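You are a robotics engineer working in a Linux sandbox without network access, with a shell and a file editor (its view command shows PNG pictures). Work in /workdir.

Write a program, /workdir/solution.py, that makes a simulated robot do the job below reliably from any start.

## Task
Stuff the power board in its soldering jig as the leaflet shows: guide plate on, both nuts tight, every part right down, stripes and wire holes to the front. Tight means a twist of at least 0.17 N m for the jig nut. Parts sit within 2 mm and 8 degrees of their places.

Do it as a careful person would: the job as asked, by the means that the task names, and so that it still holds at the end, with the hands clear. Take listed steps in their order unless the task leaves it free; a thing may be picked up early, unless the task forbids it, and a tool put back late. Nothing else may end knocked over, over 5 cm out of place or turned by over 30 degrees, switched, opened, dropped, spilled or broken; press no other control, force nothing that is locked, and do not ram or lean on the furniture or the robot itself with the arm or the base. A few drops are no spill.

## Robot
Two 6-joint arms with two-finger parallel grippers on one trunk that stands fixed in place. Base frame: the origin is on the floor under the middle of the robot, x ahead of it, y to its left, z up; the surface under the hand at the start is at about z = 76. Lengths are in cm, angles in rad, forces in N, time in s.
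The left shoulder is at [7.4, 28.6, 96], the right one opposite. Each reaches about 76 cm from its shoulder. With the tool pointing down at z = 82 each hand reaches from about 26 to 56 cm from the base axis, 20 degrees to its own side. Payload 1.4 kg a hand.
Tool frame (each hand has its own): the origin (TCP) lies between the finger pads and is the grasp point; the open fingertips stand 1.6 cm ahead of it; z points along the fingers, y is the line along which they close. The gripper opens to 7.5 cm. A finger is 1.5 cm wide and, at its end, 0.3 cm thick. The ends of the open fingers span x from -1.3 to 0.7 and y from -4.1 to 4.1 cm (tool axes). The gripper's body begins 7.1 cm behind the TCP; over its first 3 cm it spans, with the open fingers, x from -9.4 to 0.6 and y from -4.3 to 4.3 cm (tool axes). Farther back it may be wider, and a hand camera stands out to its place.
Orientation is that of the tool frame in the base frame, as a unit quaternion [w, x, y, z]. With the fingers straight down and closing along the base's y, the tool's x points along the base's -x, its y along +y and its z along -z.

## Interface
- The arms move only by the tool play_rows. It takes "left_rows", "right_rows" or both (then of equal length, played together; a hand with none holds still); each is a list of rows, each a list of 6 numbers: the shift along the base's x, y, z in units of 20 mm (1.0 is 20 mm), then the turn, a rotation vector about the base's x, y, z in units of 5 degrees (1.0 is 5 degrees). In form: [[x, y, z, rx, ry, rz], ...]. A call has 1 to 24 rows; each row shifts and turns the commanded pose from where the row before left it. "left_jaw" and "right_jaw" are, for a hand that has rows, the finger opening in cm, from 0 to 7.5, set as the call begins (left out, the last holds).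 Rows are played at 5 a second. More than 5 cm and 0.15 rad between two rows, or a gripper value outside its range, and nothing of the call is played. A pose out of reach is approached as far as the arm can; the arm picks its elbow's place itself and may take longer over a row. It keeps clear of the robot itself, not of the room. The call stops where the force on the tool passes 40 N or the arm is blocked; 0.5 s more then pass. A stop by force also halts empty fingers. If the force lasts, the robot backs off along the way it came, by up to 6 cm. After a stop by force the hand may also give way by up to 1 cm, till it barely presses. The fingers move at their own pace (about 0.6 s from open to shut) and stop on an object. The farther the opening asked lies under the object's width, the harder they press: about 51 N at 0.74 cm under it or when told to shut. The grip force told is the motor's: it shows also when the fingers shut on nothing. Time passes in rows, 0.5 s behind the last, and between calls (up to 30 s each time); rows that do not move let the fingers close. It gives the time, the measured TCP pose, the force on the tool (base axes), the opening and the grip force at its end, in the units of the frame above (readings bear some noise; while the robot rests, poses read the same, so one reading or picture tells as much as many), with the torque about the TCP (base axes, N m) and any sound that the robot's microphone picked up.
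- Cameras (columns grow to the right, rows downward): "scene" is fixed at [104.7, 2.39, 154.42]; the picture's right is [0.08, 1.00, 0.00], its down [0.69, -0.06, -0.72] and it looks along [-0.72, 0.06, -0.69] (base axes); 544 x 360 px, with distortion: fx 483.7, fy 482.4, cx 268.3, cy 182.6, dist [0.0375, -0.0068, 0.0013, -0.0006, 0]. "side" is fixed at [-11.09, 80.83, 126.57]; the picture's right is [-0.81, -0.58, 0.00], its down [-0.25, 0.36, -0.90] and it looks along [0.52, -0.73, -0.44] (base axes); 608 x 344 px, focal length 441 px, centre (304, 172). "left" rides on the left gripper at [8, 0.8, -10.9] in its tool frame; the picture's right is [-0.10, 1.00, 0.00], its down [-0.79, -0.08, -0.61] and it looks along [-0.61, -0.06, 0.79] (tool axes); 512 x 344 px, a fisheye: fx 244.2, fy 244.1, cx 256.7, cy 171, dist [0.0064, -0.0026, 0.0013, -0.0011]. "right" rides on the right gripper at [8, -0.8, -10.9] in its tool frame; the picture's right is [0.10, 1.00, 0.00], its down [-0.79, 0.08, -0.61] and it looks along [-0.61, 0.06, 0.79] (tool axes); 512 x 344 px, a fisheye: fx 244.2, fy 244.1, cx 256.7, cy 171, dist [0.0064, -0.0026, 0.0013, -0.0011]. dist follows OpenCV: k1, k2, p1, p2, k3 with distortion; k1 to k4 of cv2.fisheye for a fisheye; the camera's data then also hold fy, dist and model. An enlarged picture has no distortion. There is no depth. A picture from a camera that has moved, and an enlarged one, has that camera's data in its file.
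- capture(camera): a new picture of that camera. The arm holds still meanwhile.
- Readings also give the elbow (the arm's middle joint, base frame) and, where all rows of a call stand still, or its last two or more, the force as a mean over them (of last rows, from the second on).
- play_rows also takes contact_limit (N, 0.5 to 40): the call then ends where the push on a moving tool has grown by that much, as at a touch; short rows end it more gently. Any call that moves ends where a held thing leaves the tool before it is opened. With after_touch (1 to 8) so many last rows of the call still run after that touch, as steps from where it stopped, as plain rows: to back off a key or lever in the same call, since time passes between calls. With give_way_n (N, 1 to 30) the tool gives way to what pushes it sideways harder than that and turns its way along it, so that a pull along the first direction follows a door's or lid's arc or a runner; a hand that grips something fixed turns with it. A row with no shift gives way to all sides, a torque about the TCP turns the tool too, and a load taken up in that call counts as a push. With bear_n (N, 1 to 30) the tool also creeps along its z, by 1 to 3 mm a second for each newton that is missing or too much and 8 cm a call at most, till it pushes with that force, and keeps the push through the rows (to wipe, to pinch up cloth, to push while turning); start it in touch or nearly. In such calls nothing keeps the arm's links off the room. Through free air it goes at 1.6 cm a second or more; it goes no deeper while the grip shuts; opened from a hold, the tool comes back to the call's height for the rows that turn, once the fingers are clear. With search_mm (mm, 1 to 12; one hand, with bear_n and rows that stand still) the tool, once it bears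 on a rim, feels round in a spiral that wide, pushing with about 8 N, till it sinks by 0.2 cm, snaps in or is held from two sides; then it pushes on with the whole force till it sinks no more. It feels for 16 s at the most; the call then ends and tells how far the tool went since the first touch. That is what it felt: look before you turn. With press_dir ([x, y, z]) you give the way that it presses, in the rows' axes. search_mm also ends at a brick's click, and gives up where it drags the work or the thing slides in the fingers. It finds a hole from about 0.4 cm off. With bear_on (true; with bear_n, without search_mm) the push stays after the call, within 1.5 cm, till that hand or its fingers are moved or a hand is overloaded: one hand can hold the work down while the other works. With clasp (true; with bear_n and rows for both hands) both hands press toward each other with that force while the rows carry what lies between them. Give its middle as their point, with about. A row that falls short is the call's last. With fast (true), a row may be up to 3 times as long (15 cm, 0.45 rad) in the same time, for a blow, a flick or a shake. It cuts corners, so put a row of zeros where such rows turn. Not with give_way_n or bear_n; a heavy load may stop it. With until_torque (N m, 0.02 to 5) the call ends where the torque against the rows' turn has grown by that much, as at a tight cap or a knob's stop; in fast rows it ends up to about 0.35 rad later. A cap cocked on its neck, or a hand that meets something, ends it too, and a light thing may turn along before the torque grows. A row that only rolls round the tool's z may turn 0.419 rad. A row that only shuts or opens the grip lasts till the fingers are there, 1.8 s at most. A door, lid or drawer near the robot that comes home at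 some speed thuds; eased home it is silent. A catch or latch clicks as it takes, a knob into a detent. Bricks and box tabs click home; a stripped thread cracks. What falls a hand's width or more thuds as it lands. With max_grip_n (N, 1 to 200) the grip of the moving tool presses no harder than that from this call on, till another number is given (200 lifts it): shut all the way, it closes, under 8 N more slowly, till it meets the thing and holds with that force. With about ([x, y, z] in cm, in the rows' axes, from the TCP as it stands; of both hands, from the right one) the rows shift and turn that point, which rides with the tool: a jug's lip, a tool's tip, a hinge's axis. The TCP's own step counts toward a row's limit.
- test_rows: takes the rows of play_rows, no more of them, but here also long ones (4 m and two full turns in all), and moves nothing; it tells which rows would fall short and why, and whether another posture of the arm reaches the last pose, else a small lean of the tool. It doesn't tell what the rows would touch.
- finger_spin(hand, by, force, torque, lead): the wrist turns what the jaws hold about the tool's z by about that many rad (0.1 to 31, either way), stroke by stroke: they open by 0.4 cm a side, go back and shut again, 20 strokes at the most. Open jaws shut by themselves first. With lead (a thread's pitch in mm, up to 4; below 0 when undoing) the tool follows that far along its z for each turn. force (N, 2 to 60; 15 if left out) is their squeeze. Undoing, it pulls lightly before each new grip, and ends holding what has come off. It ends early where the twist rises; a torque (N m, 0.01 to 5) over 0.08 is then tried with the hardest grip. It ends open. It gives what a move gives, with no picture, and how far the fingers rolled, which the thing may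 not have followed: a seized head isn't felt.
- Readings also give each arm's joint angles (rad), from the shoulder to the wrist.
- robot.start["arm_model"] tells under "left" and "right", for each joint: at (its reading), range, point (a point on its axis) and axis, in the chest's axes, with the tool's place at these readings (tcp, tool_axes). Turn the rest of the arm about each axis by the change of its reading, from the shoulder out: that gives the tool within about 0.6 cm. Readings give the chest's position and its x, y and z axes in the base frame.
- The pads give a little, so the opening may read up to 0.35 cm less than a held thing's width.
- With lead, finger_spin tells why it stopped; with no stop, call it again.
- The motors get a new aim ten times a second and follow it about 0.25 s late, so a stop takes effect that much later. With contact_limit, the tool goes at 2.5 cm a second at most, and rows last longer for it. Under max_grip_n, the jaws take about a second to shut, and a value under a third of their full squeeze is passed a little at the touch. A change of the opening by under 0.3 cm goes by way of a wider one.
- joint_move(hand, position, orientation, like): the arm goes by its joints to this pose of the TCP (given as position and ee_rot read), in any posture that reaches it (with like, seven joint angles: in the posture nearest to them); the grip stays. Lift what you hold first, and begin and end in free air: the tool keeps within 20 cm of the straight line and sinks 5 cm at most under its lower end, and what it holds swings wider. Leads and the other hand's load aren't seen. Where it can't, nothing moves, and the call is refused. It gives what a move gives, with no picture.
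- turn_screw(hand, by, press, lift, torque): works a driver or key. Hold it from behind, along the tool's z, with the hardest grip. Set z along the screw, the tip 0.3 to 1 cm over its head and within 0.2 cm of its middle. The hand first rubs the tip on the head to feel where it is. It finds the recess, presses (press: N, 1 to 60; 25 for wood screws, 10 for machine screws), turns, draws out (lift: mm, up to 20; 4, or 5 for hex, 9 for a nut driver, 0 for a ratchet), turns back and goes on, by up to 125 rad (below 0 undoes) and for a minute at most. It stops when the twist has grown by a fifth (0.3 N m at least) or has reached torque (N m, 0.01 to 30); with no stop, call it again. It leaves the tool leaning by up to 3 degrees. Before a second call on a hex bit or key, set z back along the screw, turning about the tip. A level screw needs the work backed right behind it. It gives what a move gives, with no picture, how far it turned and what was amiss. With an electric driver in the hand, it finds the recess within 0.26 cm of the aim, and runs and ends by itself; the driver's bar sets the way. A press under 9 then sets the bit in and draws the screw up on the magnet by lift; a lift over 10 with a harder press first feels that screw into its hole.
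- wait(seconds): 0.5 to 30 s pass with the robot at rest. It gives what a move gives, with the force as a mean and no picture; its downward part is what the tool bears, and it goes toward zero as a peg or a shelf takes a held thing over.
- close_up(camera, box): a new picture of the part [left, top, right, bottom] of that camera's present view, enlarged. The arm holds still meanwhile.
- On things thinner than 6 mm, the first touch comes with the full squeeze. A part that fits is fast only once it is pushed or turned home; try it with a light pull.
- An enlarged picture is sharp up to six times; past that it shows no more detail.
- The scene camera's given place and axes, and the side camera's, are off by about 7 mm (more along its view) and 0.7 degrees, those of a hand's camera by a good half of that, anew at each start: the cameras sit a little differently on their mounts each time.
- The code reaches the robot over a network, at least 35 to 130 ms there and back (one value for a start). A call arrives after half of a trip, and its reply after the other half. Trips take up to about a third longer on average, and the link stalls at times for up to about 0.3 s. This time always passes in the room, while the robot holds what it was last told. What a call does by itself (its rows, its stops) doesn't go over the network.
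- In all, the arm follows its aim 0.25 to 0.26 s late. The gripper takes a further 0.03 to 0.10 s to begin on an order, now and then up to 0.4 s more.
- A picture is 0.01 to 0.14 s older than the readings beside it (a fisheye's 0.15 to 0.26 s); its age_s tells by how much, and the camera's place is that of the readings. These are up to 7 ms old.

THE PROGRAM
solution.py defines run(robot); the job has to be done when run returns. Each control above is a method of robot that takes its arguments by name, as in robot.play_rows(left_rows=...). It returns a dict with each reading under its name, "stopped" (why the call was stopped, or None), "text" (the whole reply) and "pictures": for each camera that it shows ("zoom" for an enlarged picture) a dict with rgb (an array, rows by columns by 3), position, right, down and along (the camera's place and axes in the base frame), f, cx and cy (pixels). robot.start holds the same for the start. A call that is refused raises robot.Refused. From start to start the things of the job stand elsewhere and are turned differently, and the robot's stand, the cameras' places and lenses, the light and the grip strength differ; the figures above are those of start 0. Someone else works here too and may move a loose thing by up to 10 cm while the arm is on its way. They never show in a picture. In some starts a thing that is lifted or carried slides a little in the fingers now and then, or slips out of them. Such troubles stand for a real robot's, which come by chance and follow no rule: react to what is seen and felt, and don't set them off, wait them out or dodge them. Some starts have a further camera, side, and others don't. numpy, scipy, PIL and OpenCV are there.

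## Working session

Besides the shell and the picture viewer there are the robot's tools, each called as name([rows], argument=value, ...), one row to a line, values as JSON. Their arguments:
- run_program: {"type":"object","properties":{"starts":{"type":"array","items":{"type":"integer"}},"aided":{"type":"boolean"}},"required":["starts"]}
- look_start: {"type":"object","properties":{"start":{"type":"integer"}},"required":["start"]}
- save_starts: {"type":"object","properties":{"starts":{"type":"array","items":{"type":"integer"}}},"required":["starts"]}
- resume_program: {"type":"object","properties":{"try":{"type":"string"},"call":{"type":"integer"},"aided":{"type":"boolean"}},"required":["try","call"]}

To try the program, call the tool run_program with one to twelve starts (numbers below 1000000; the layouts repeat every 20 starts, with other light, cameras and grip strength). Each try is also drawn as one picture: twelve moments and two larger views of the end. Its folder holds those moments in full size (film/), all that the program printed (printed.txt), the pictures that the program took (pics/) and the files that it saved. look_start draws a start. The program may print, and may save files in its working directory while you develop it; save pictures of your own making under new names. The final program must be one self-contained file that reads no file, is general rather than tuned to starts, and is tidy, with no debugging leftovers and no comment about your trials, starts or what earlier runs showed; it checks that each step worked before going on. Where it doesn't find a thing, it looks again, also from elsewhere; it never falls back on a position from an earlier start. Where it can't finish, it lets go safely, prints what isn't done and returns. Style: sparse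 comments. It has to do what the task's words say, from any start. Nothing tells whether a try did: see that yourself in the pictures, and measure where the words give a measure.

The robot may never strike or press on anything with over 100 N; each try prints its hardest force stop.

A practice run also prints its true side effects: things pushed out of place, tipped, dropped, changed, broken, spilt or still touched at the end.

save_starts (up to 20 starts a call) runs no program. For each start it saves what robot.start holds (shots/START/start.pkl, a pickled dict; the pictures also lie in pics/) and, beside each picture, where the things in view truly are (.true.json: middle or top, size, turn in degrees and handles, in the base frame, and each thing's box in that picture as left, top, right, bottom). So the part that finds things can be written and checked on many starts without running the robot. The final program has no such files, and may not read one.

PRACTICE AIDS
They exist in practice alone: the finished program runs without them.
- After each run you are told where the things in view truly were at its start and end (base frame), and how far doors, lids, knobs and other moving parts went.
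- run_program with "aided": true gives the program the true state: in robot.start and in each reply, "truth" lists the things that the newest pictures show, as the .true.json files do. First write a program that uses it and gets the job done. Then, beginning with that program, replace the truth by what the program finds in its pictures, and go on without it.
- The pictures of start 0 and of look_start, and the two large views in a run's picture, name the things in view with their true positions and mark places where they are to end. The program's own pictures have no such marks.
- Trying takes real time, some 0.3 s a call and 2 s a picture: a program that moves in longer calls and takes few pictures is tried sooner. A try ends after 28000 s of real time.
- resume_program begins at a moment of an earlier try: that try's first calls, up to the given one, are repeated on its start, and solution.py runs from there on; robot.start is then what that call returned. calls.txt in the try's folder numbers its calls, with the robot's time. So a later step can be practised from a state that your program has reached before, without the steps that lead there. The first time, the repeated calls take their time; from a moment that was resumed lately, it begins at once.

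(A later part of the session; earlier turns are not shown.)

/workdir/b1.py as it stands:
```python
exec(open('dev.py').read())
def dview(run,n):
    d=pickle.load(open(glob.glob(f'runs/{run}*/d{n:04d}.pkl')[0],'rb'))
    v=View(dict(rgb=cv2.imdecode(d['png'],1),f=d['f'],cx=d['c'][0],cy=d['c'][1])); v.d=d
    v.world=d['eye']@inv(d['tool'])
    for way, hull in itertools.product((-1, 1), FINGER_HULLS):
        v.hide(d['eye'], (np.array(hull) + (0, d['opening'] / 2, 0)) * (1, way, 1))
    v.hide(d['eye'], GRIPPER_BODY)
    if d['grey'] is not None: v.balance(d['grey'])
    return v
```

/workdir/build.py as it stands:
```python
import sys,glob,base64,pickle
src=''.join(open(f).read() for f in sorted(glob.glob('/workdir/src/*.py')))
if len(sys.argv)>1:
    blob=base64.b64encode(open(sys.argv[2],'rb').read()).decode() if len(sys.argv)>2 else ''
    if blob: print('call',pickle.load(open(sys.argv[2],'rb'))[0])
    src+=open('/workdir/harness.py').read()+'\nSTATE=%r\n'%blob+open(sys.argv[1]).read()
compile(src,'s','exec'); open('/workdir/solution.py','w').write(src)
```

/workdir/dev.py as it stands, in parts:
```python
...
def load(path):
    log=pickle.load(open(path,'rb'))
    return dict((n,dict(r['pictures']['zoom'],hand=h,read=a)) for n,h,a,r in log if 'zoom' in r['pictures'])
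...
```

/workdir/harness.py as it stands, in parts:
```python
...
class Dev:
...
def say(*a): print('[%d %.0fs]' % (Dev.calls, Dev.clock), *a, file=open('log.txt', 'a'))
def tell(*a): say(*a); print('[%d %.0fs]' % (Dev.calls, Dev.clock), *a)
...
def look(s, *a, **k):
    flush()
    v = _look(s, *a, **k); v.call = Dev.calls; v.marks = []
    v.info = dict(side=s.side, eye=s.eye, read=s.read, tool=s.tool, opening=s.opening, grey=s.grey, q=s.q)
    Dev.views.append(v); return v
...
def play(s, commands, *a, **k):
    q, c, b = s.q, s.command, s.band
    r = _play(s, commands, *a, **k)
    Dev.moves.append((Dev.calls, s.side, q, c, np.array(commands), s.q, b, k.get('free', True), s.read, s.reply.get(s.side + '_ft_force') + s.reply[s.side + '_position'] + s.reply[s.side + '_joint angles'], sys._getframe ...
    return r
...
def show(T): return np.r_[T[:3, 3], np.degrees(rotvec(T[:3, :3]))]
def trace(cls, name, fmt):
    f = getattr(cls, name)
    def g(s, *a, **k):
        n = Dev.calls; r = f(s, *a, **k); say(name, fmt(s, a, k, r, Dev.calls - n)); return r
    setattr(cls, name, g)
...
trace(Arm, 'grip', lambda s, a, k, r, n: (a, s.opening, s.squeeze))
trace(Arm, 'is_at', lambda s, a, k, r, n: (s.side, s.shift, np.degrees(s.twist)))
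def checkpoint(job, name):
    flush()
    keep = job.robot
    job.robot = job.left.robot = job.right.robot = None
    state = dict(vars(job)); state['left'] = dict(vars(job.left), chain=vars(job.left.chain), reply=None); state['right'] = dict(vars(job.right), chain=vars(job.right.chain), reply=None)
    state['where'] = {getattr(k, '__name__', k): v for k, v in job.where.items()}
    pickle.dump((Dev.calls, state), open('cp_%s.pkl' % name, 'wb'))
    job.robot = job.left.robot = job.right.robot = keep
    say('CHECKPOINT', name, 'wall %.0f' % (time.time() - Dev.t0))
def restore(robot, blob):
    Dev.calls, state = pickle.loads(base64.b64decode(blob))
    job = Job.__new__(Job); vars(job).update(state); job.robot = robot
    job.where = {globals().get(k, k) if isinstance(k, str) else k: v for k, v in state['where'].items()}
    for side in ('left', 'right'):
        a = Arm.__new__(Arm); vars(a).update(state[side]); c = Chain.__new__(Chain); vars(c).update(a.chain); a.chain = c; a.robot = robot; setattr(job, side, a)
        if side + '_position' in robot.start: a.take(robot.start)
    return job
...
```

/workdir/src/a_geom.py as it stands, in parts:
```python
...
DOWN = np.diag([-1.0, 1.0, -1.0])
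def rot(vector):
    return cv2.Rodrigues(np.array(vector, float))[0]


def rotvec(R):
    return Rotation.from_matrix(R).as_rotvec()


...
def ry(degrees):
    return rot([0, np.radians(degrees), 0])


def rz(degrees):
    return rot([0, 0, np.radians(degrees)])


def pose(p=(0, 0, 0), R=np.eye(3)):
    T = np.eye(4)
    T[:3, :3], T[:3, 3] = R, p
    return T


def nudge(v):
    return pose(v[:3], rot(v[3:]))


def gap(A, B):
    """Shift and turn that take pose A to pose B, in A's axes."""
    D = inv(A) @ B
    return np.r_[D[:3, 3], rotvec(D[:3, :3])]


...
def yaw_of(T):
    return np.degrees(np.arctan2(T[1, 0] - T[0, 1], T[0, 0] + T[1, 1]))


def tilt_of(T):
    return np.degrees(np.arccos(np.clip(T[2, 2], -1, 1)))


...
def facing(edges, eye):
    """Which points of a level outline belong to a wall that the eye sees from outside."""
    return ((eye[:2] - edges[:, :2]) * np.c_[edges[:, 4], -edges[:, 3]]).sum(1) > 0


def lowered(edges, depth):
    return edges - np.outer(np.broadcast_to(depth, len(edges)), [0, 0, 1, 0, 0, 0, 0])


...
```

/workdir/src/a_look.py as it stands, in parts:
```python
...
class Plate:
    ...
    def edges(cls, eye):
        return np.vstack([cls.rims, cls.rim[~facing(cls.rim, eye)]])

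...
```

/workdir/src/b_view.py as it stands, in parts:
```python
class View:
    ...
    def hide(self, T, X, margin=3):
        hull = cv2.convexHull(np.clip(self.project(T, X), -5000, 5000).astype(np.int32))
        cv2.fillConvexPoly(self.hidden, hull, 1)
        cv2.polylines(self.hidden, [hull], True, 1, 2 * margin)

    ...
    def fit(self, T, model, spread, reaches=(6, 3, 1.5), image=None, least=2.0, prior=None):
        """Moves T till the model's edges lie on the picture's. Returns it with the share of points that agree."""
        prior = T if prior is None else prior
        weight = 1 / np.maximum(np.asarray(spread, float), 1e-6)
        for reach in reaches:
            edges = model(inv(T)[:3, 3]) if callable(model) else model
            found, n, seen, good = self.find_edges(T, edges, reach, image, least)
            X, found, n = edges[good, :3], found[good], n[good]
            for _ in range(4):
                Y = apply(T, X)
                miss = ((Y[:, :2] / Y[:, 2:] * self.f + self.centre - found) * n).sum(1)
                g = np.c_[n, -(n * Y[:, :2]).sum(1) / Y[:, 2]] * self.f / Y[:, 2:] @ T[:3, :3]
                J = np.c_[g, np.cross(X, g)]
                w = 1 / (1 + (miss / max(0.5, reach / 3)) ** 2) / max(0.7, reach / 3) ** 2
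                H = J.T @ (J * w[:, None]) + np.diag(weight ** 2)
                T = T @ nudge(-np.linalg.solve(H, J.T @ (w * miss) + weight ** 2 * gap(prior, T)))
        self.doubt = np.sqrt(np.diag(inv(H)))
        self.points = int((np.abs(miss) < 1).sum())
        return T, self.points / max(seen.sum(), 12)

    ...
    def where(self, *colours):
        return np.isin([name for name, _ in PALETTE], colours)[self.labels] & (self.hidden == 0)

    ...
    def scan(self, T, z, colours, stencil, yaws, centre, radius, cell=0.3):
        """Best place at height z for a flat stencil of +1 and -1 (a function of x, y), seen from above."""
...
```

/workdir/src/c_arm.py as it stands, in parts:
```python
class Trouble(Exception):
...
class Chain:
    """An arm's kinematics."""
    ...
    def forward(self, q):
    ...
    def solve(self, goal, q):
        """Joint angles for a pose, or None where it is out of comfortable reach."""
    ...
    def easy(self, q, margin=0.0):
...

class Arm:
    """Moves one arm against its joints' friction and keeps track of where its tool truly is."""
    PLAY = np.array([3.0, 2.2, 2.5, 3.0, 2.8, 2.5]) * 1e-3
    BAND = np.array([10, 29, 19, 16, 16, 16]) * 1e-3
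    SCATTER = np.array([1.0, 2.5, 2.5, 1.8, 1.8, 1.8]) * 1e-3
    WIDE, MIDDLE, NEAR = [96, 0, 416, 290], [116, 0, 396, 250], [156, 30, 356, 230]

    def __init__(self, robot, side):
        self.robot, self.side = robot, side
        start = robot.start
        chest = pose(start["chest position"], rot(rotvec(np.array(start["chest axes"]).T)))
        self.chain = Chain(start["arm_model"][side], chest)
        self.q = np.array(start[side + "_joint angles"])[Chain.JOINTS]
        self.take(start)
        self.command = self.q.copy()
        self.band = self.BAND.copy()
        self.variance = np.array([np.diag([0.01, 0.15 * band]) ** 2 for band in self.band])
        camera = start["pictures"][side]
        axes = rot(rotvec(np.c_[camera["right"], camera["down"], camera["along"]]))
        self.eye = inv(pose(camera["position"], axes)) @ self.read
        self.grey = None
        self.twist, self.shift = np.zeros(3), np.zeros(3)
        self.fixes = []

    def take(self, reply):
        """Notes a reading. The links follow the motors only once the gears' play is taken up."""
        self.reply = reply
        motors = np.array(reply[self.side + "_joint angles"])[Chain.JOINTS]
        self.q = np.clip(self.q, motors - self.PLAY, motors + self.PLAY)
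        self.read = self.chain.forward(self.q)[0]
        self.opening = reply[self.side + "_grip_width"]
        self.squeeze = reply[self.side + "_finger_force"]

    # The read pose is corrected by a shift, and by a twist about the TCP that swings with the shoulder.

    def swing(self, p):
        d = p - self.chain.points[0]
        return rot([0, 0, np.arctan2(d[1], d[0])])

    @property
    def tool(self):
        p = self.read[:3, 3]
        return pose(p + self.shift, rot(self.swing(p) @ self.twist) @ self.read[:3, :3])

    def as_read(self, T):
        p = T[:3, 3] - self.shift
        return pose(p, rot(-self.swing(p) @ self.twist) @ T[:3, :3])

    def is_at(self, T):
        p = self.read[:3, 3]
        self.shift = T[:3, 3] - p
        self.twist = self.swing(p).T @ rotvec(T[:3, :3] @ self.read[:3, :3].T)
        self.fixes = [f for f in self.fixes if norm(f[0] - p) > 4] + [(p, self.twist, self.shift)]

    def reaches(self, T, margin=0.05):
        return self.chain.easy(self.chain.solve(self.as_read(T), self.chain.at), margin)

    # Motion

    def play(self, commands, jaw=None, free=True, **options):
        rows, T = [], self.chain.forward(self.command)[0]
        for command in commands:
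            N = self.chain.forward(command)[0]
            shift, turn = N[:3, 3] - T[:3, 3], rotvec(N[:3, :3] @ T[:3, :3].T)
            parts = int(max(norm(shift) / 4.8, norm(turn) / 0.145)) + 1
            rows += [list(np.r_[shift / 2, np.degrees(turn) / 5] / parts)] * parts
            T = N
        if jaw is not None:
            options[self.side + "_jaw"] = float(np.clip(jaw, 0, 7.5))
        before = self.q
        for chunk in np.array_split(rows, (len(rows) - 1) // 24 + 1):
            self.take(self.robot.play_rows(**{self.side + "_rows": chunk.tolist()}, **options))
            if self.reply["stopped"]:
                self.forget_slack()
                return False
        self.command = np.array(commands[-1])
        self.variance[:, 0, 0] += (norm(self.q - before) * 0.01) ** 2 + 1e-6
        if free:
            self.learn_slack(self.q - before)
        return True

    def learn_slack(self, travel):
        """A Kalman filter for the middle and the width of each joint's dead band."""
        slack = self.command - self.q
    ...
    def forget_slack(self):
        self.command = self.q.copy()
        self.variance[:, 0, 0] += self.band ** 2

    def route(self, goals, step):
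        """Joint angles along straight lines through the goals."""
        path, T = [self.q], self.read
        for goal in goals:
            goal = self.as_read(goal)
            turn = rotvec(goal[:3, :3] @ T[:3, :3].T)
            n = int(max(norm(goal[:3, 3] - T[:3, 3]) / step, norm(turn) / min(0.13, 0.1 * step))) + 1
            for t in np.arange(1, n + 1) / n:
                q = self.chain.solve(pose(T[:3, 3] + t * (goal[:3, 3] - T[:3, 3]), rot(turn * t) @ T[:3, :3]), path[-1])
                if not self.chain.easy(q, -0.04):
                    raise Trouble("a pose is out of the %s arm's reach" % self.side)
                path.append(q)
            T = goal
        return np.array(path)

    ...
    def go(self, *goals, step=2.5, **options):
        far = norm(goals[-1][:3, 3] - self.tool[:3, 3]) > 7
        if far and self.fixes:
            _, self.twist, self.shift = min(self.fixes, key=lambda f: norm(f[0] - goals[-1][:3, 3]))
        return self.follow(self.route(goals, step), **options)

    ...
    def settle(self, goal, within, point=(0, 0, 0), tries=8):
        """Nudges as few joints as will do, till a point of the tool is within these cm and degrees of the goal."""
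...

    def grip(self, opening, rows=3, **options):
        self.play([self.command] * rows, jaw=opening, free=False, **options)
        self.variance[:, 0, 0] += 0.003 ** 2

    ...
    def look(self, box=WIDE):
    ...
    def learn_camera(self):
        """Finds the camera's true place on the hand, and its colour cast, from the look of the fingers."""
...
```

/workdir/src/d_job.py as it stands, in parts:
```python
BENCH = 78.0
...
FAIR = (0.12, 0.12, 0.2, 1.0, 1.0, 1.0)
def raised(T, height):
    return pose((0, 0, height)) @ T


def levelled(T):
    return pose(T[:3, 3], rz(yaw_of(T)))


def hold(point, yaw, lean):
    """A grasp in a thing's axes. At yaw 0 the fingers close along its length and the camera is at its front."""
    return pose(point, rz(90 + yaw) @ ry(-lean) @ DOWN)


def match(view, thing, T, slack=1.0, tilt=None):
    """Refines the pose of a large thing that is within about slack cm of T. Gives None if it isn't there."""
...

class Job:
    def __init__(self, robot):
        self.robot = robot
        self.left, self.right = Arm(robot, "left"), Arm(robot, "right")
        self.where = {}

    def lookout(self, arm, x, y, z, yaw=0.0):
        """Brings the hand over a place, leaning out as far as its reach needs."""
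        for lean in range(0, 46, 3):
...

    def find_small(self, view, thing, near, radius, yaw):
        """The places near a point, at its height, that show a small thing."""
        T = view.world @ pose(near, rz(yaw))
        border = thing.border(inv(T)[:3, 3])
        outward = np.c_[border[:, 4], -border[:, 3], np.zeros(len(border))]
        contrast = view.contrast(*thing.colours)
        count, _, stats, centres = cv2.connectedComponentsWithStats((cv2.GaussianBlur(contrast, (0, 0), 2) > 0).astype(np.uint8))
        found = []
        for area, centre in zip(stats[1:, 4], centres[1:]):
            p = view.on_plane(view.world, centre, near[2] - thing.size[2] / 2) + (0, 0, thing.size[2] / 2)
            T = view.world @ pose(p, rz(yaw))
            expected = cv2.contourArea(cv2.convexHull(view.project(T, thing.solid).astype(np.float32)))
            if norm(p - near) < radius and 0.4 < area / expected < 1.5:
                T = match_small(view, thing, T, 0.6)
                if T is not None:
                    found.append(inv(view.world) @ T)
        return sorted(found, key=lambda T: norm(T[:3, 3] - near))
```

View /workdir/v/b.png

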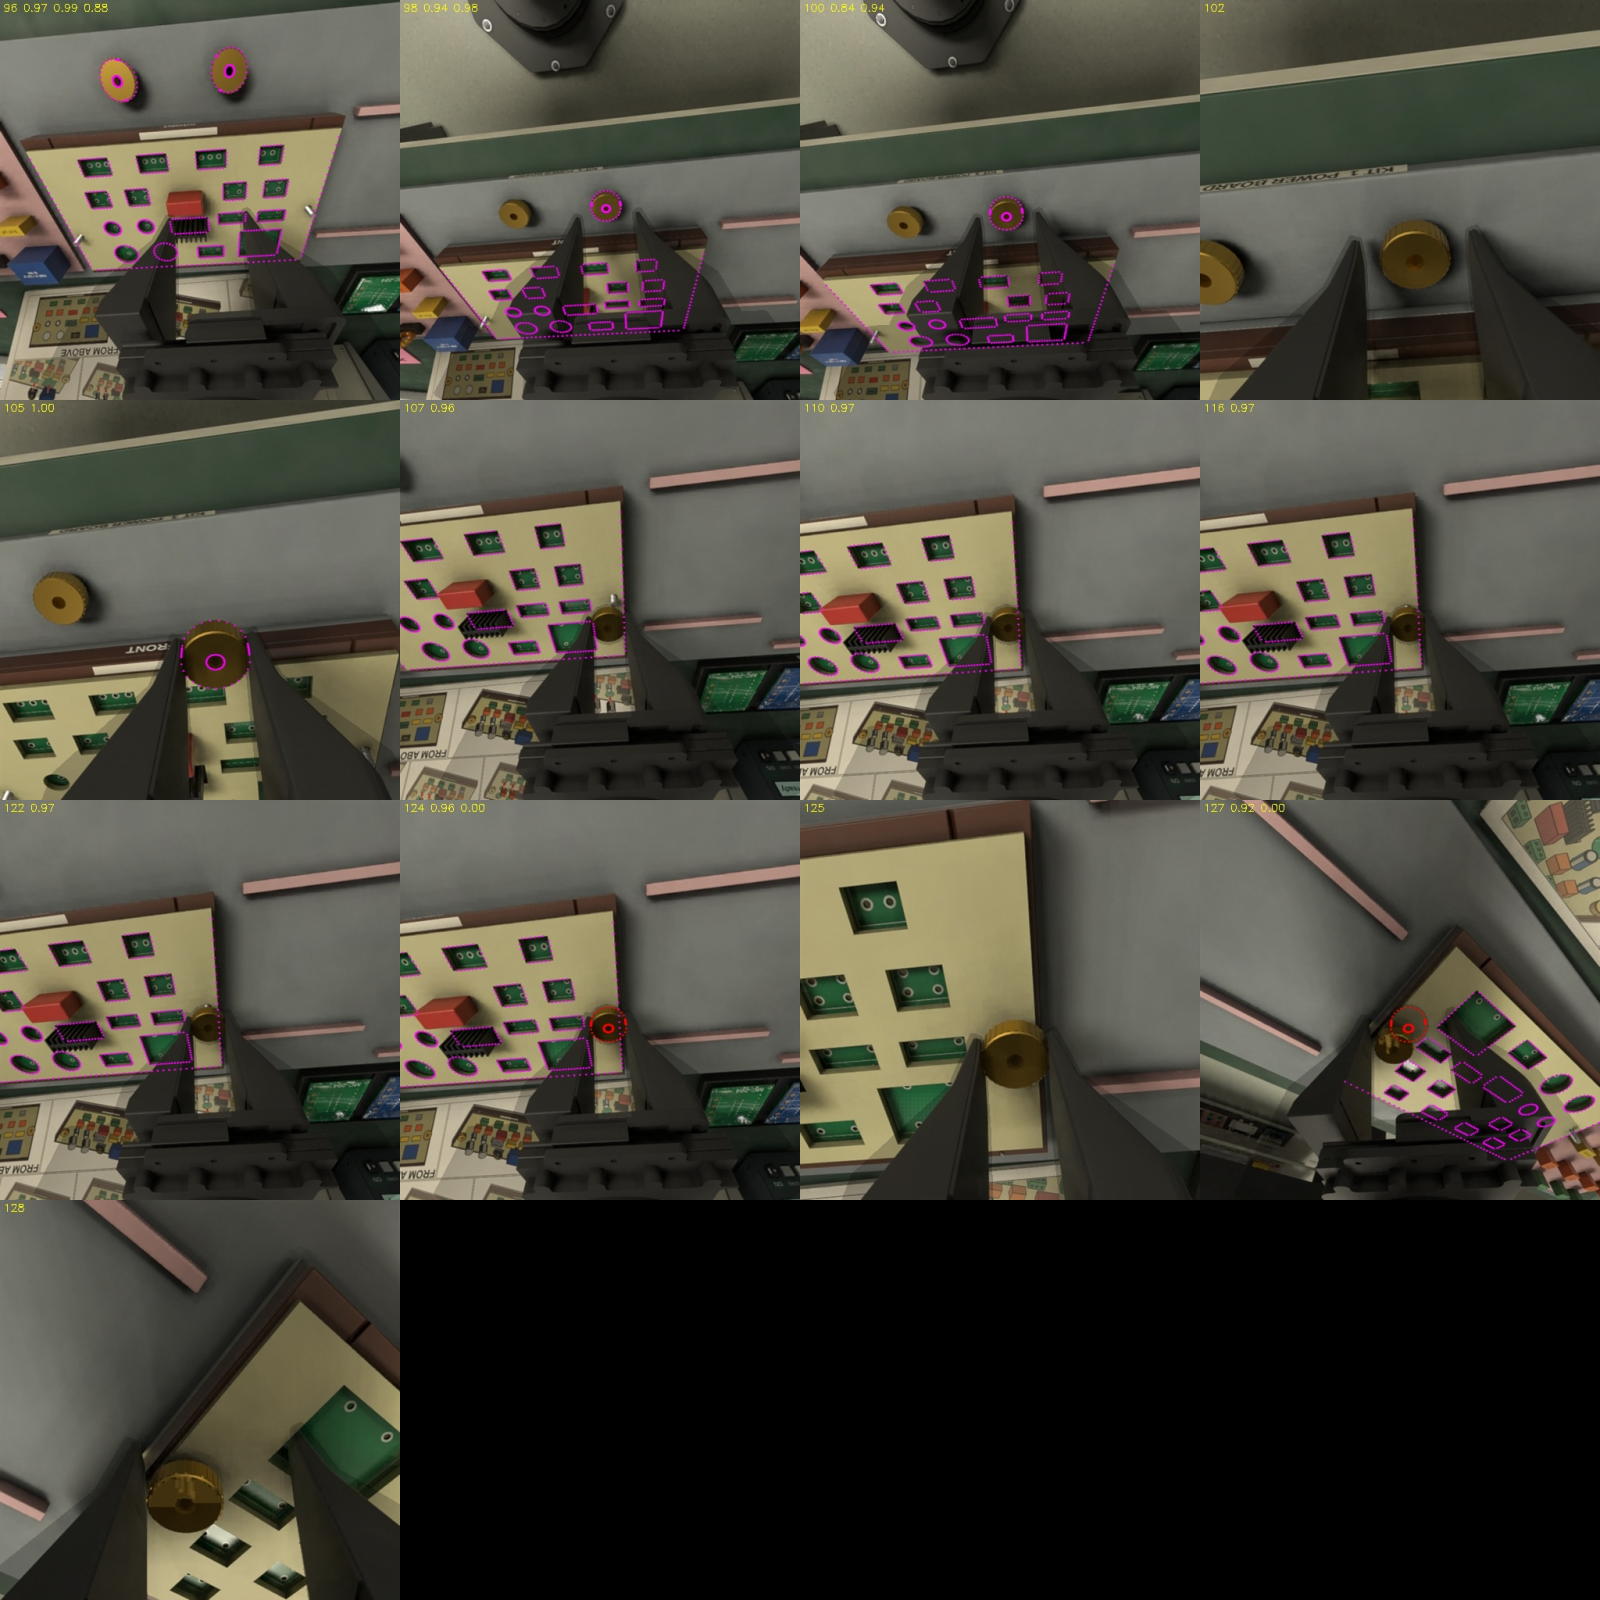

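View /workdir/v/a.png

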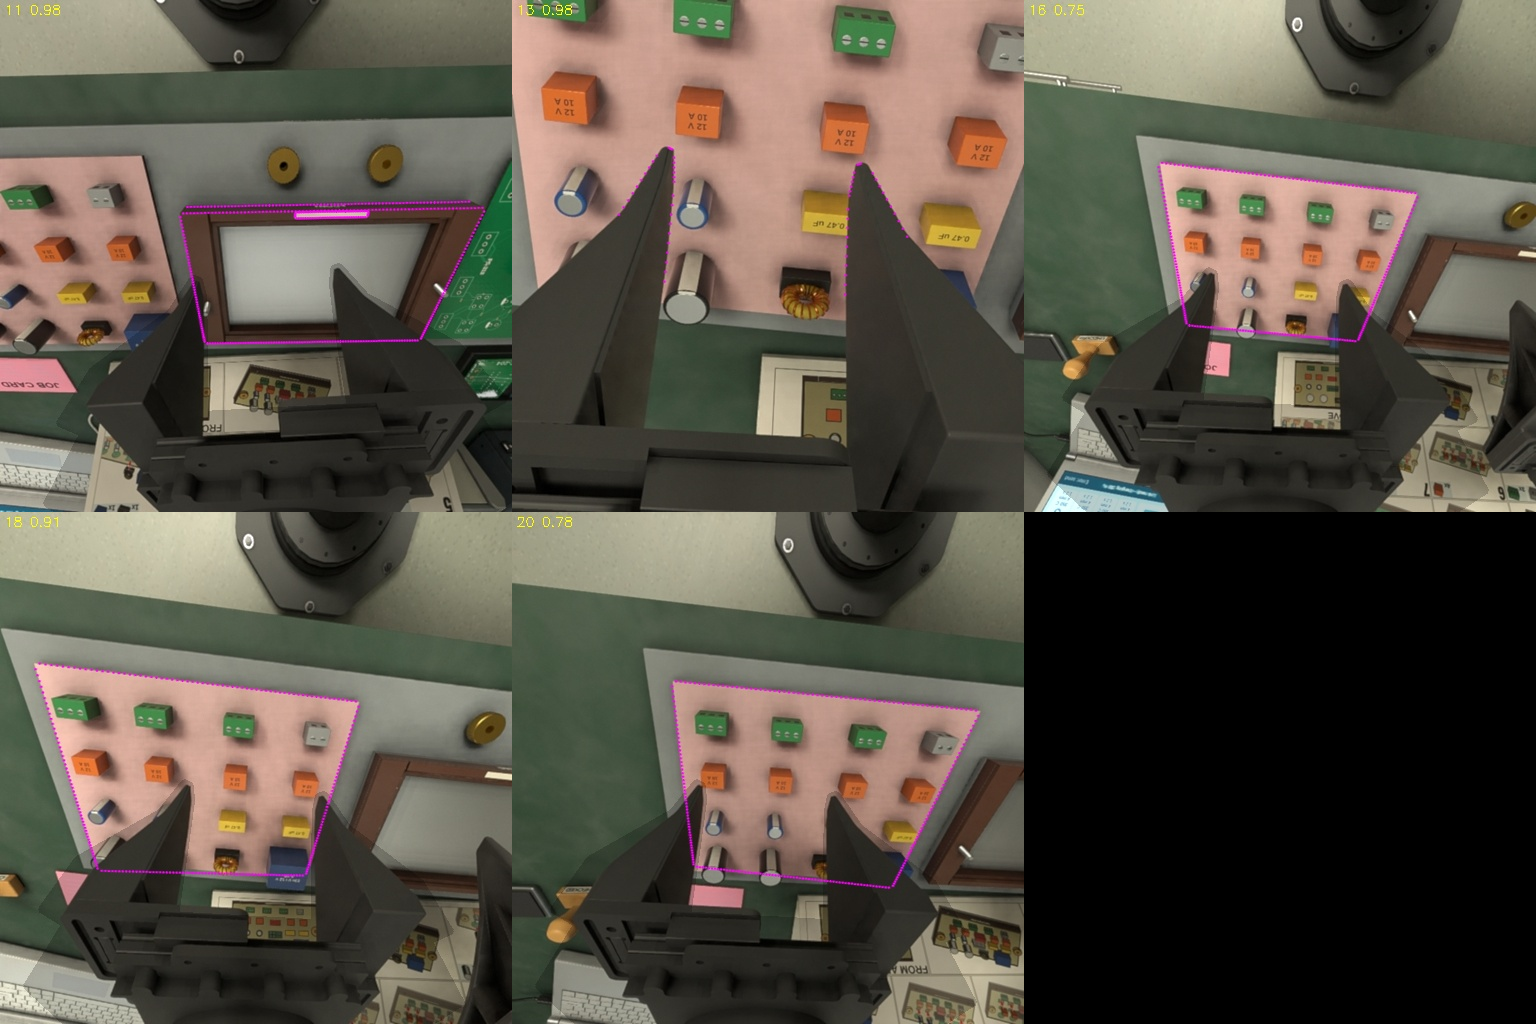

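```bash
cd /workdir && cp -r src src_v1 && python - <<'EOF'
import re
p='src/c_arm.py'; s=open(p).read()
a=s.index('class Arm:'); b=s.index('    # Motion')
s=s[:a]+'''class Arm:
    """Moves one arm against its joints' friction and keeps track of where its tool truly is."""
    PLAY = np.array([3.0, 2.2, 2.5, 3.0, 2.8, 2.5]) * 1e-3
    BAND = np.array([10, 29, 19, 16, 16, 16]) * 1e-3
    SCATTER = np.array([1.0, 2.5, 2.5, 1.8, 1.8, 1.8]) * 1e-3
    # Spread of the errors in the readings: passing and lasting ones of the joints, of the stand, of the tool.
    ERRORS = np.r_[[0.0025] * 6, [0.04] * 6, 2, 2, 1, 0.012, 0.012, 0.06, [0.2] * 3, [0.008] * 3]
    HUB = pose((45, 0, 80))
    WIDE, MIDDLE, NEAR = [76, 0, 436, 300], [116, 0, 396, 250], [156, 30, 356, 230]

    def __init__(self, robot, side):
        self.robot, self.side = robot, side
        start = robot.start
        chest = pose(start["chest position"], rot(rotvec(np.array(start["chest axes"]).T)))
        self.chain = Chain(start["arm_model"][side], chest)
        self.q = np.array(start[side + "_joint angles"])[Chain.JOINTS]
        self.errors, self.doubt = np.zeros(24), np.diag(self.ERRORS ** 2)
        J = self.chain.forward(self.q)[1][:3]
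        self.doubt[6:12, 6:12] = inv(inv(self.doubt[6:12, 6:12]) + J.T @ J / 0.6 ** 2)
        self.take(start)
        self.command = self.q.copy()
        self.band = self.BAND.copy()
        self.variance = np.array([np.diag([0.01, 0.15 * band]) ** 2 for band in self.band])
        camera = start["pictures"][side]
        axes = rot(rotvec(np.c_[camera["right"], camera["down"], camera["along"]]))
        self.eye = inv(pose(camera["position"], axes)) @ self.tool
        self.grey = None

    def take(self, reply):
        """Notes a reading. The links follow the motors only once the gears' play is taken up."""
        self.reply = reply
        motors = np.array(reply[self.side + "_joint angles"])[Chain.JOINTS]
        before, self.q = self.q, np.clip(self.q, motors - self.PLAY, motors + self.PLAY)
        kept = np.r_[np.exp(-norm(self.q - before) / 0.6 - 0.04 * (self.q != before)), np.ones(18)]
        self.errors = self.errors * kept
        self.doubt = self.doubt * np.outer(kept, kept) + np.diag((1 - kept ** 2) * self.ERRORS ** 2)
        self.tool = self.place(self.errors)
        self.opening = reply[self.side + "_grip_width"]
        self.squeeze = reply[self.side + "_finger_force"]

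    def stand(self, errors):
        return self.HUB @ nudge(errors[12:18]) @ inv(self.HUB)

    def place(self, errors):
        return self.stand(errors) @ self.chain.forward(self.q + errors[:6] + errors[6:12])[0] @ nudge(errors[18:])

    def joints(self, T, near):
        offset = self.errors[:6] + self.errors[6:12]
        q = self.chain.solve(inv(self.stand(self.errors)) @ T @ inv(nudge(self.errors[18:])), near + offset)
        return None if q is None else q - offset

    def reaches(self, T, margin=0.05):
        return self.chain.easy(self.joints(T, self.chain.at), margin)

    def observe(self, view, seen, known, unknown=(0, 0, 0, 0, 0, 0)):
        """A Kalman filter for the errors, fed with a thing as seen in a view and its known place."""
        def miss(errors):
            return gap(seen, self.eye @ inv(self.place(errors)) @ known)

        noise = 4 * view.covariance + np.diag(np.add(unknown, [0.01] * 3 + [0.0004] * 3) ** 2)
        errors = self.errors
        for attempt in range(3):
            e = miss(errors)
            H = np.array([miss(errors + d) - e for d in np.eye(24) * 1e-5]).T / 1e-5
            if attempt == 0:
                surprise = e @ np.linalg.solve(H @ self.doubt @ H.T + noise, e)
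                self.doubt[:6, :6] += np.eye(6) * 0.0007 ** 2 * max(surprise - 10, 0)
            S = H @ self.doubt @ H.T + noise
            gain = self.doubt @ H.T @ inv(S)
            errors = self.errors + gain @ (H @ (errors - self.errors) - e)
        self.doubt = self.doubt - gain @ S @ gain.T
        self.errors, self.doubt = errors, (self.doubt + self.doubt.T) / 2
        self.tool = self.place(errors)
        view.world = self.eye @ inv(self.tool)

'''+s[b:]
s=s.replace('''        path, T = [self.q], self.read
        for goal in goals:
            goal = self.as_read(goal)
''','''        path, T = [self.q], self.tool
        for goal in goals:
''')
s=s.replace("q = self.chain.solve(pose(T[:3, 3] + t * (goal[:3, 3] - T[:3, 3]), rot(turn * t) @ T[:3, :3]), path[-1])","q = self.joints(pose(T[:3, 3] + t * (goal[:3, 3] - T[:3, 3]), rot(turn * t) @ T[:3, :3]), path[-1])")
s=s.replace('''        far = norm(goals[-1][:3, 3] - self.tool[:3, 3]) > 7
        if far and self.fixes:
            _, self.twist, self.shift = min(self.fixes, key=lambda f: norm(f[0] - goals[-1][:3, 3]))
''','')
open(p,'w').write(s)
p='src/b_view.py'; s=open(p).read()
s=s.replace("self.doubt = np.sqrt(np.diag(inv(H)))","self.covariance = inv(H)")
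open(p,'w').write(s)
EOF
cat > c1.py <<'EOF'
exec(open('b1.py').read())
np.set_printoptions(precision=2)
st=pickle.load(open(f'runs/011_start3/cp_plate.pkl','rb'))[1]; H=st['home']
S0=pickle.load(open('shots/3/start.pkl','rb'))
class R: start=S0
for side in ('left','right'):
    arm=Arm(R,side); E=[]
    for f in sorted(glob.glob('runs/015_start3/d0*.pkl')):
        d=pickle.load(open(f,'rb'))
        if d['side']!=side or not d['marks'] or d['marks'][-1][1]<0.85: continue
        arm.eye=d['eye']; arm.PLAY=0*Arm.PLAY+1e-9
        qq=np.zeros(7); qq[Chain.JOINTS]=d['q']
        arm.take({side+'_joint angles':qq,side+'_grip_width':0,side+'_finger_force':0})
        v=dview('015',int(f[-8:-4])); seen=d['marks'][-1][0]
        seen,sh=v.fit(seen,Plate.edges,(1,1,1,.03,.03,.03),(2,1.5))
        true=H@inv(seen)@arm.eye
        e=arm.miss(true,(0,0,0)); t=time.time(); arm.observe(v,seen,H); t=time.time()-t
        E.append(e)
        if len(E)<9: print(side,true[:3,3],e,'after',arm.miss(true,(0,0,0)),'%.3f'%t)
    print('rms',np.sqrt((np.array(E)[6:]**2).mean(0)), (arm.errors[6:12]*1e3).round(),arm.errors[12:15],arm.errors[15:18]*1e3,arm.errors[18:21],arm.errors[21:]*1e3)
EOF
python c1.py; python -c "
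import json;d=json.load(open('/workdir/shots/3/pics/000_scene.true.json'))
for t in (d if isinstance(d,list) else d.get('things',d)): print(t)" | cut -c1-200
```

```text
left [39.79 12.3  86.17] [-0.17  0.28 -0.18 -0.28  4.86  2.05] after [ 0.01  0.    0.01  0.    0.04 -0.  ] 0.071
left [45.86 12.88 85.84] [ 0.1  -0.23  0.23 -0.18 -0.61 -0.05] after [-0.01  0.    0.01  0.02 -0.07 -0.01] 0.071
left [40.5  19.5  87.79] [ 0.   -0.01 -0.04 -0.39 -0.09  0.03] after [-0.    0.01 -0.04 -0.17 -0.03 -0.01] 0.069
left [36.52 -9.85 86.86] [-0.16  0.22 -0.51  2.22  0.08  0.01] after [-0.03 -0.17 -0.21  1.4  -0.05 -0.06] 0.066
left [35.79 -6.32 86.02] [-0.07 -0.06 -0.11  0.59  0.22 -0.17] after [-0.01 -0.05 -0.05  0.42 -0.   -0.02] 0.067
left [41.78  5.11 85.4 ] [ 0.13 -0.13  0.06 -0.28  0.03 -0.  ] after [ 0.01 -0.    0.01 -0.01  0.1   0.  ] 0.069
left [35.56 18.07 88.59] [-0.13 -0.03 -0.03 -0.18 -0.21 -0.07] after [-0.04  0.02 -0.05 -0.13 -0.21 -0.  ] 0.074
left [51.55 20.14 85.49] [-0.01 -0.    0.09  0.06  0.05  0.07] after [0.   0.01 0.01 0.07 0.04 0.02] 0.066
rms [0.08 0.09 0.09 0.12 0.18 0.14] [-27.   9.   8.  43. -52.  60.] [ 0.74 -0.75  0.25] [  4.91 -13.09 -45.13] [ 0.    0.01 -0.11] [-1.02  5.19 -1.78]
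right [ 38.24 -14.26  86.47] [-0.69 -1.15  0.11 -2.29  1.97 -1.41] after [ 0.08  0.07  0.59 -1.21  1.04  0.21] 0.062
right [47.8  -8.71 86.44] [ 0.24 -0.08  0.53 -0.58  0.82  0.35] after [ 0.01  0.01  0.02 -0.08  0.05  0.02] 0.068
right [ 47.67 -14.14  86.08] [-0.17  0.06  0.03  0.12  0.47  0.08] after [-0.01 -0.02  0.04 -0.01  0.16 -0.03] 0.093
right [ 39.49 -15.62  87.46] [-0.08 -0.19 -0.07 -0.27  0.1  -0.06] after [-0.02 -0.03  0.04 -0.03  0.03 -0.  ] 0.056
right [ 43.87 -13.96  86.03] [0.18 0.06 0.05 0.14 0.03 0.05] after [ 0.04  0.01 -0.01  0.03  0.1   0.05] 0.067
right [ 48.54 -10.24  86.76] [-0.08 -0.01  0.05  0.07  0.09  0.21] after [ 0.01 -0.01  0.    0.01  0.05  0.03] 0.094
right [42.25 -8.83 85.66] [ 0.01 -0.07 -0.13 -0.19  0.02 -0.21] after [-0.    0.02 -0.02 -0.01 -0.06 -0.05] 0.067
right [51.84 -8.22 86.23] [0.09 0.08 0.08 0.11 0.07 0.26] after [ 0.03 -0.02  0.    0.02  0.18  0.09] 0.065
rms [0.07 0.07 0.09 0.12 0.15 0.14] [-3. 10.  4. 41. 11. -7.] [ 0.76 -0.74  0.42] [ -1.57 -10.77 -25.54] [ 0.12  0.06 -0.02] [-2.77  2.57 -1.05]
{'name': 'bare power board', 'centre': [45.2, 30.5, 79.0], 'size': [20.0, 13.0, 2.8], 'yaw': 0.0, 'tilt': 0, 'foot_top_z': [77.6, 80.4], 'box': [303, 109, 381, 154]}
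{'name': 'guide plate', 'centre': [45.2, 45.5, 78.9], 'size': [24.4, 13.4, 2.6], 'yaw': 0.0, 'tilt': 0, 'foot_top_z': [77.6, 80.2], 'box': [311, 79, 397, 122]}
{'name': 'transformer', 'centre': [52.4, -8.4, 78.8], 'size': [4.2, 3.5, 3.6], 'yaw': -90.0, 'tilt': 0, 'foot_top_z': [77.0, 80.6], 'box': [322, 230, 343, 256]}
{'name': 'ring choke', 'centre': [52.4, -15.2, 78.9], 'size': [2.8, 1.6, 3.8], 'yaw': -90.0, 'tilt': 0, 'foot_top_z': [77.0, 80.8], 'box': [318, 262, 330, 278]}
{'name': 'large capacitor', 'centre': [52.4, -21.6, 79.0], 'size': [2.5, 2.5, 4.0], 'yaw': -90.0, 'tilt': 0, 'foot_top_z': [77.0, 81.0], 'box': [309, 286, 323, 304]}
{'name': 'large capacitor', 'centre': [52.4, -27.6, 79.0], 'size': [2.5, 2.5, 4.0], 'yaw': -90.0, 'tilt': 0, 'foot_top_z': [77.0, 81.0], 'box': [301, 313, 315, 332]}
{'name': 'small capacitor', 'centre': [47.2, -21.6, 78.5], 'size': [1.6, 1.6, 3.0], 'yaw': -90.0, 'tilt': 0, 'foot_top_z': [77.0, 80.0], 'box': [289, 282, 296, 293]}
{'name': 'small capacitor', 'centre': [47.2, -27.6, 78.5], 'size': [1.6, 1.6, 3.0], 'yaw': -90.0, 'tilt': 0, 'foot_top_z': [77.0, 80.0], 'box': [279, 308, 287, 320]}
{'name': 'film capacitor', 'centre': [47.0, -8.4, 78.3], 'size': [2.6, 1.2, 2.7], 'yaw': -90.0, 'tilt': 0, 'foot_top_z': [77.0, 79.7], 'box': [305, 229, 314, 244]}
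{'name': 'film capacitor', 'centre': [47.0, -14.8, 78.3], 'size': [2.6, 1.2, 2.7], 'yaw': -90.0, 'tilt': 0, 'foot_top_z': [77.0, 79.7], 'box': [297, 252, 306, 268]}
{'name': 'relay', 'centre': [42.2, -8.4, 78.3], 'size': [2.0, 1.6, 2.6], 'yaw': -90.0, 'tilt': 0, 'foot_top_z': [77.0, 79.6], 'box': [285, 223, 295, 236]}
{'name': 'relay', 'centre': [42.2, -14.8, 78.3], 'size': [2.0, 1.6, 2.6], 'yaw': -90.0, 'tilt': 0, 'foot_top_z': [77.0, 79.6], 'box': [276, 246, 286, 260]}
{'name': 'relay', 'centre': [42.2, -21.6, 78.3], 'size': [2.0, 1.6, 2.6], 'yaw': -90.0, 'tilt': 0, 'foot_top_z': [77.0, 79.6], 'box': [265, 273, 276, 287]}
{'name': 'relay', 'centre': [42.2, -27.6, 78.3], 'size': [2.0, 1.6, 2.6], 'yaw': -90.0, 'tilt': 0, 'foot_top_z': [77.0, 79.6], 'box': [254, 298, 265, 313]}
{'name': 'three-way terminal', 'centre': [37.6, -14.8, 78.3], 'size': [2.4, 1.4, 2.6], 'yaw': -90.0, 'tilt': 0, 'foot_top_z': [77.0, 79.6], 'box': [258, 239, 267, 254]}
{'name': 'three-way terminal', 'centre': [37.6, -21.6, 78.3], 'size': [2.4, 1.4, 2.6], 'yaw': -90.0, 'tilt': 0, 'foot_top_z': [77.0, 79.6], 'box': [245, 264, 256, 280]}
```

```bash
cd /workdir && python - <<'EOF'
p='src/d_job.py'; s=open(p).read()
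a=s.index('class Job:'); b=s.index('    def find_small')
s=s[:a]+'''def scan_for(view, thing, centre, radius, yaws):
    """Searches a view for a large thing that lies level near a place."""
    score, T = view.scan(view.world, centre[2], thing.colours, thing.stencil, yaws, centre, radius)
    fits = []
    for turn in (0, 180)[:(score > 0.2) * (1 + (np.ptp(yaws) > 180))]:
        fit = match(view, thing, view.world @ T @ pose(R=rz(turn)), 2.0)
        if fit is not None:
            fits.append((view.points, fit))
    return match(view, thing, max(fits, key=lambda f: f[0])[1], 0.3) if fits else None


def tipped(home, corner, inward, height, rise):
    """A thing over its place, with one bottom corner low and drawn inward, and the far sides risen."""
    shift = np.r_[-np.sign(corner[:2]) * inward, height]
    return home @ pose(corner + shift, rot([-rise / (2 * corner[1]), rise / (2 * corner[0]), 0])) @ pose(-corner)


class Job:
    def __init__(self, robot):
        self.robot = robot
        self.left, self.right = Arm(robot, "left"), Arm(robot, "right")
        self.where = {}
        self.datum = Jig

    def lookout(self, arm, x, y, z, yaw=0.0, **options):
        """Brings the hand over a place, leaning out as far as its reach needs."""
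        for lean in range(0, 46, 3):
            T = pose((x, y, z), rz(yaw) @ ry(-lean) @ DOWN)
            if arm.reaches(T):
                return arm.go(T, step=3.5, **options)
        raise Trouble("can't look at (%.0f, %.0f)" % (x, y))

    def learn(self, arm):
        for x, y, jaw in ((38, 18, 4.5), (40, 10, 3.0), (36, 26, 5.0), (42, 18, 3.5)):
            self.lookout(arm, x, arm.way * y, 94, jaw=jaw)
            if arm.learn_camera():
                return arm.grip(7.5)
        raise Trouble("can't make out the %s hand's fingers" % arm.side)

    def level_by(self, arm, view, seen):
        """Corrects the arm's tilt by a thing that lies level, and gives that thing's place."""
        if seen is None or tilt_of(inv(view.world) @ seen) > 10:
            return None
        arm.observe(view, seen, levelled(inv(view.world) @ seen), (9, 9, 9, 0.001, 0.001, 1))
        return levelled(inv(view.world) @ seen)

    def search(self, arm, thing, yaws):
        stations = [(38, 18), (38, 36), (38, 2), (30, 26), (30, 8), (42, 48), (44, 26)]
        stations.sort(key=lambda s: norm(arm.tool[:2, 3] - (s[0], arm.way * s[1])))
        for x, y in stations:
            self.lookout(arm, x, arm.way * y, 94)
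            view = arm.look()
            T = self.level_by(arm, view, scan_for(view, thing, np.array([x + 5, arm.way * y, BENCH]), 24, yaws))
            if T is not None:
                return T
        raise Trouble("can't find the " + thing.name)

    def anchor(self, arm, view, slack=0.6):
        """Corrects the arm's pose by the jig, or by the guide plate once that is on."""
        T = self.where[self.datum]
        seen = match(view, self.datum, view.world @ T, slack) if slack < 2 else None
        if seen is None:
            seen = scan_for(view, self.datum, T[:3, 3], 2 * slack + 1, yaw_of(T) + np.arange(-12, 13, 3))
        if seen is not None:
            arm.observe(view, seen, T)
        return seen is not None

    def calibrate(self, arm):
        """Looks at the jig from several sides."""
        done = 0
        for x, y, z, yaw in ((-7, 6, 11, 0), (-6, -3, 9, 0), (-2, 9, 8, -30), (-9, 1, 8, 20), (-3, 4, 13, 0), (-8, 9, 14, 0)):
            self.lookout(arm, *self.where[self.datum][:3, 3] + (x, arm.way * y, z), arm.way * yaw)
            done += self.anchor(arm, arm.look(), (4, 1.5, 0.8)[min(done, 2)])
            if done == 4:
                return
        if done < 2:
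            raise Trouble("lost sight of the jig")

    def survey(self):
        self.learn(self.left)
        self.where[Jig] = self.search(self.left, Jig, np.arange(-150, -29, 4))
        self.calibrate(self.left)
        for thing in (Board, Plate):
            self.where[thing] = self.search(self.left, thing, np.arange(0, 360, 4))
        self.learn(self.right)

    def sight(self, arm, thing, box=Arm.MIDDLE):
        """Looks again at a large loose thing, and says whether it is still near its place."""
        view, before = arm.look(box), self.where[thing]
        seen = match(view, thing, view.world @ before, 0.8)
        if seen is None:
            seen = scan_for(view, thing, before[:3, 3], 14, np.arange(0, 360, 4))
        T = self.level_by(arm, view, seen)
        if T is None:
            arm.go(raised(arm.tool, max(0, 90 - arm.tool[2, 3])))
            T = self.search(arm, thing, np.arange(0, 360, 4))
        self.where[thing] = T
        return norm(gap(before, T)[:3]) < 1.5

    def lift_large(self, arm, thing, grasp, width):
        """Picks the board or the plate up by what stands on it, and gives its pose in the tool's axes."""
        for _ in range(4):
            arm.go(raised(arm.tool, max(0, 87 - arm.tool[2, 3])), raised(self.where[thing] @ grasp, 5), jaw=width + 2.4)
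            if not self.sight(arm, thing):
                continue
            arm.go(raised(self.where[thing] @ grasp, 2.2), step=1.5)
            if not self.sight(arm, thing):
                continue
            goal = self.where[thing] @ grasp
            arm.go(goal, step=0.8)
            arm.settle(goal, FAIR, tries=4)
            local = inv(arm.tool) @ self.where[thing]
            arm.grip(0)
            if abs(arm.opening - width) < 0.5:
                arm.go(raised(arm.tool, 7), step=1.2)
                return local
            arm.grip(width + 2.4)
        raise Trouble("can't pick up the " + thing.name)

    def in_hand(self, arm, view, thing, local):
        T = match(view, thing, arm.eye @ local, 0.5)
        if T is None:
            T = match(view, thing, arm.eye @ local, 2.0)
        if T is None:
            raise Trouble("the %s isn't in the hand" % thing.name)
        view.hide(T, thing.rim[:, :3], 4)
        for solid in thing.solids:
            view.hide(T, solid)
        return inv(arm.eye) @ T

    def line_up(self, arm, thing, local, hover, within):
        """Carries the board or the plate over the jig and lines it up just above where it will first touch."""
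        for height in (4.5, 1.2, 0, 0, 0)[int(norm(gap(hover, arm.tool @ local)[:3]) < 3):]:
            goal = raised(hover, height) @ inv(local)
            arm.go(goal, step=max(0.5, 0.5 * height))
            if height == 0:
                arm.settle(goal, within, local[:3, 3], 5)
            view = arm.look()
            local = self.in_hand(arm, view, thing, local)
            self.anchor(arm, view)
            if (np.abs(arm.miss(hover @ inv(local), local[:3, 3])) < 1.3 * np.array(within)).all():
                break
        return local

    def rests_at(self, arm, thing, local, home):
        """How far the held board or plate is from its place in the jig, in cm and degrees."""
        view = arm.look()
        local = self.in_hand(arm, view, thing, local)
        self.anchor(arm, view)
        return gap(home, arm.tool @ local) * np.r_[1, 1, 1, np.degrees([1, 1, 1])], local

    def seat_board(self):
        arm, corner = self.left, np.array([-10, -6.5, -0.16])
        local = self.lift_large(arm, Board, hold((0, 1.2, 2.7), 0, 6), 3.4)
        home = raised(self.where[Jig], -0.33)
        for _ in range(4):
            local = self.line_up(arm, Board, local, tipped(home, corner, 0.2, 0.8, 0.65), (0.1, 0.1, 0.2, 0.5, 0.8, 0.4))
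            for inward, height, rise in ((0.2, -0.15, 0.65), (-0.8, -0.25, 0.5), (-0.5, -0.5, -0.3)):
                arm.go(tipped(home, corner, inward, height, rise) @ inv(local), step=0.3, free=False)
                say('board', gap(home, arm.tool @ local) * [1, 1, 1, 57, 57, 57])
            arm.go(raised(home, -0.3) @ inv(local), step=0.5, free=False)
            off, local = self.rests_at(arm, Board, local, home)
            tell('board off', off)
            if (np.abs(off) < (0.25, 0.25, 0.15, 0.6, 0.45, 0.8)).all():
                arm.go(arm.tool, free=False)
                arm.grip(5.5)
                return arm.go(raised(arm.tool, 5), step=1.2)
        raise Trouble("the board won't go down into the jig")

    def fit_plate(self):
        arm = self.left
        local = self.lift_large(arm, Plate, hold((0, -2.0, 2.3), 0, 0), 3.0)
        home = raised(self.where[Jig], 0.4)
        for _ in range(4):
            local = self.line_up(arm, Plate, local, raised(home, 2.1), (0.06, 0.06, 0.15, 0.4, 0.8, 0.25))
            arm.go(raised(home, 1.1) @ inv(local), step=0.25, free=False)
            say('plate', gap(home, arm.tool @ local) * [1, 1, 1, 57, 57, 57])
            if gap(home, arm.tool @ local)[2] > 1.4:
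                arm.feel(bear_n=6, search_mm=4)
                say('plate', gap(home, arm.tool @ local) * [1, 1, 1, 57, 57, 57])
            arm.go(raised(home, -0.6) @ inv(local), step=0.3, free=False)
            off, local = self.rests_at(arm, Plate, local, home)
            tell('plate off', off)
            if (np.abs(off) < (0.25, 0.25, 0.2, 0.8, 0.6, 1.0)).all():
                arm.go(arm.tool, free=False)
                arm.grip(5.0)
                arm.go(raised(arm.tool, 5), step=1.2)
                view = arm.look()
                self.where[Plate], self.datum = self.level_by(arm, view, match(view, Plate, view.world @ home, 0.6)), Plate
                tell('plate', gap(home, self.where[Plate]) * [1, 1, 1, 57, 57, 57])
                return
        raise Trouble("the guide plate won't go down over the studs")

'''+s[b:]
open(p,'w').write(s)
p='src/c_arm.py'; s=open(p).read()
s=s.replace("        self.robot, self.side = robot, side\n","        self.robot, self.side = robot, side\n        self.way = 1 if side == \"left\" else -1\n")
s=s.replace('''    def grip(self''','''    def feel(self, **options):
        self.take(self.robot.play_rows(**{self.side + "_rows": [[0] * 6] * 3}, **options))
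        self.forget_slack()

    def grip(self''')
open(p,'w').write(s)
p='src/a_look.py'; s=open(p).read()
s=s.replace("return np.vstack([cls.rims, cls.rim[~facing(cls.rim, eye)]])","return np.vstack([cls.rims, lowered(cls.rim, 0.4 * facing(cls.rim, eye))])")
open(p,'w').write(s)
p='harness.py'; s=open(p).read()
s=s.replace("read=s.read, ","")
s=s.replace("s.read, s.reply.get(s.side + '_ft_force') +","s.tool, s.reply.get(s.side + '_ft_force') + s.reply[s.side + '_wrist_torque'] +")
s=s.replace("trace(Arm, 'is_at', lambda s, a, k, r, n: (s.side, s.shift, np.degrees(s.twist)))","""_observe = Arm.observe
def observe(s, view, *a, **k):
    T = s.tool; r = _observe(s, view, *a, **k); say('observe', s.side, -s.miss(T, (0, 0, 0)), view.points); return r
Arm.observe = observe""")
s=s.replace("    pickle.dump((Dev.calls, state)","    state['datum'] = job.datum.__name__\n    pickle.dump((Dev.calls, state)")
s=s.replace("    for side in ('left', 'right'):\n        a = Arm","    job.datum = globals()[job.datum]\n    for side in ('left', 'right'):\n        a = Arm")
open(p,'w').write(s)
EOF
cat > s1.py <<'EOF'
def script(job):
    job.survey(); say({k.name:show(T) for k,T in job.where.items()}); checkpoint(job,'survey')
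    job.seat_board(); checkpoint(job,'board')
    job.fit_plate()
    job.lookout(job.left,36,30,94)
    arm=job.right
    job.calibrate(arm); checkpoint(job,'plate')
    job.where[Foam]=job.search(arm,Foam,np.arange(-150,-29,4))
    H=job.where[Plate]; tell('foam',gap(H,job.where[Foam]))
    arm.grip(4.5)
    for x,y,z in ((38,-18,92),(44,-18,92),(44,-10,90),(44,-25,90)):
        job.lookout(arm,x,y,z); arm.look()
    for (x,y,z),lean in (((37.6,-8.4,79.6),0),((37.6,-21.6,79.6),15),((42.2,-27.6,79.6),9),((47.2,-27.6,80),15),((52.4,-27.6,81),24),((52.4,-21.6,81),6),((52.4,-15.2,80.8),9),((52.4,-8.4,80.6),18),((47,-8.4,79.7),6),((47,-14.8,79.7),0)):
        P=H@pose((10-y,x-46.4,z-79.7))
        for h in (6,3):
            G=P@hold((0,0,h),0,lean)
            if arm.reaches(G,0):
                arm.go(G); v=arm.look(Arm.MIDDLE if h>4 else Arm.NEAR); v.info['part']=(x,y,z)
        arm.go(raised(arm.tool,2)) if arm.reaches(raised(arm.tool,2),0) else None
EOF
python build.py s1.py
```

```text
(no output)
```

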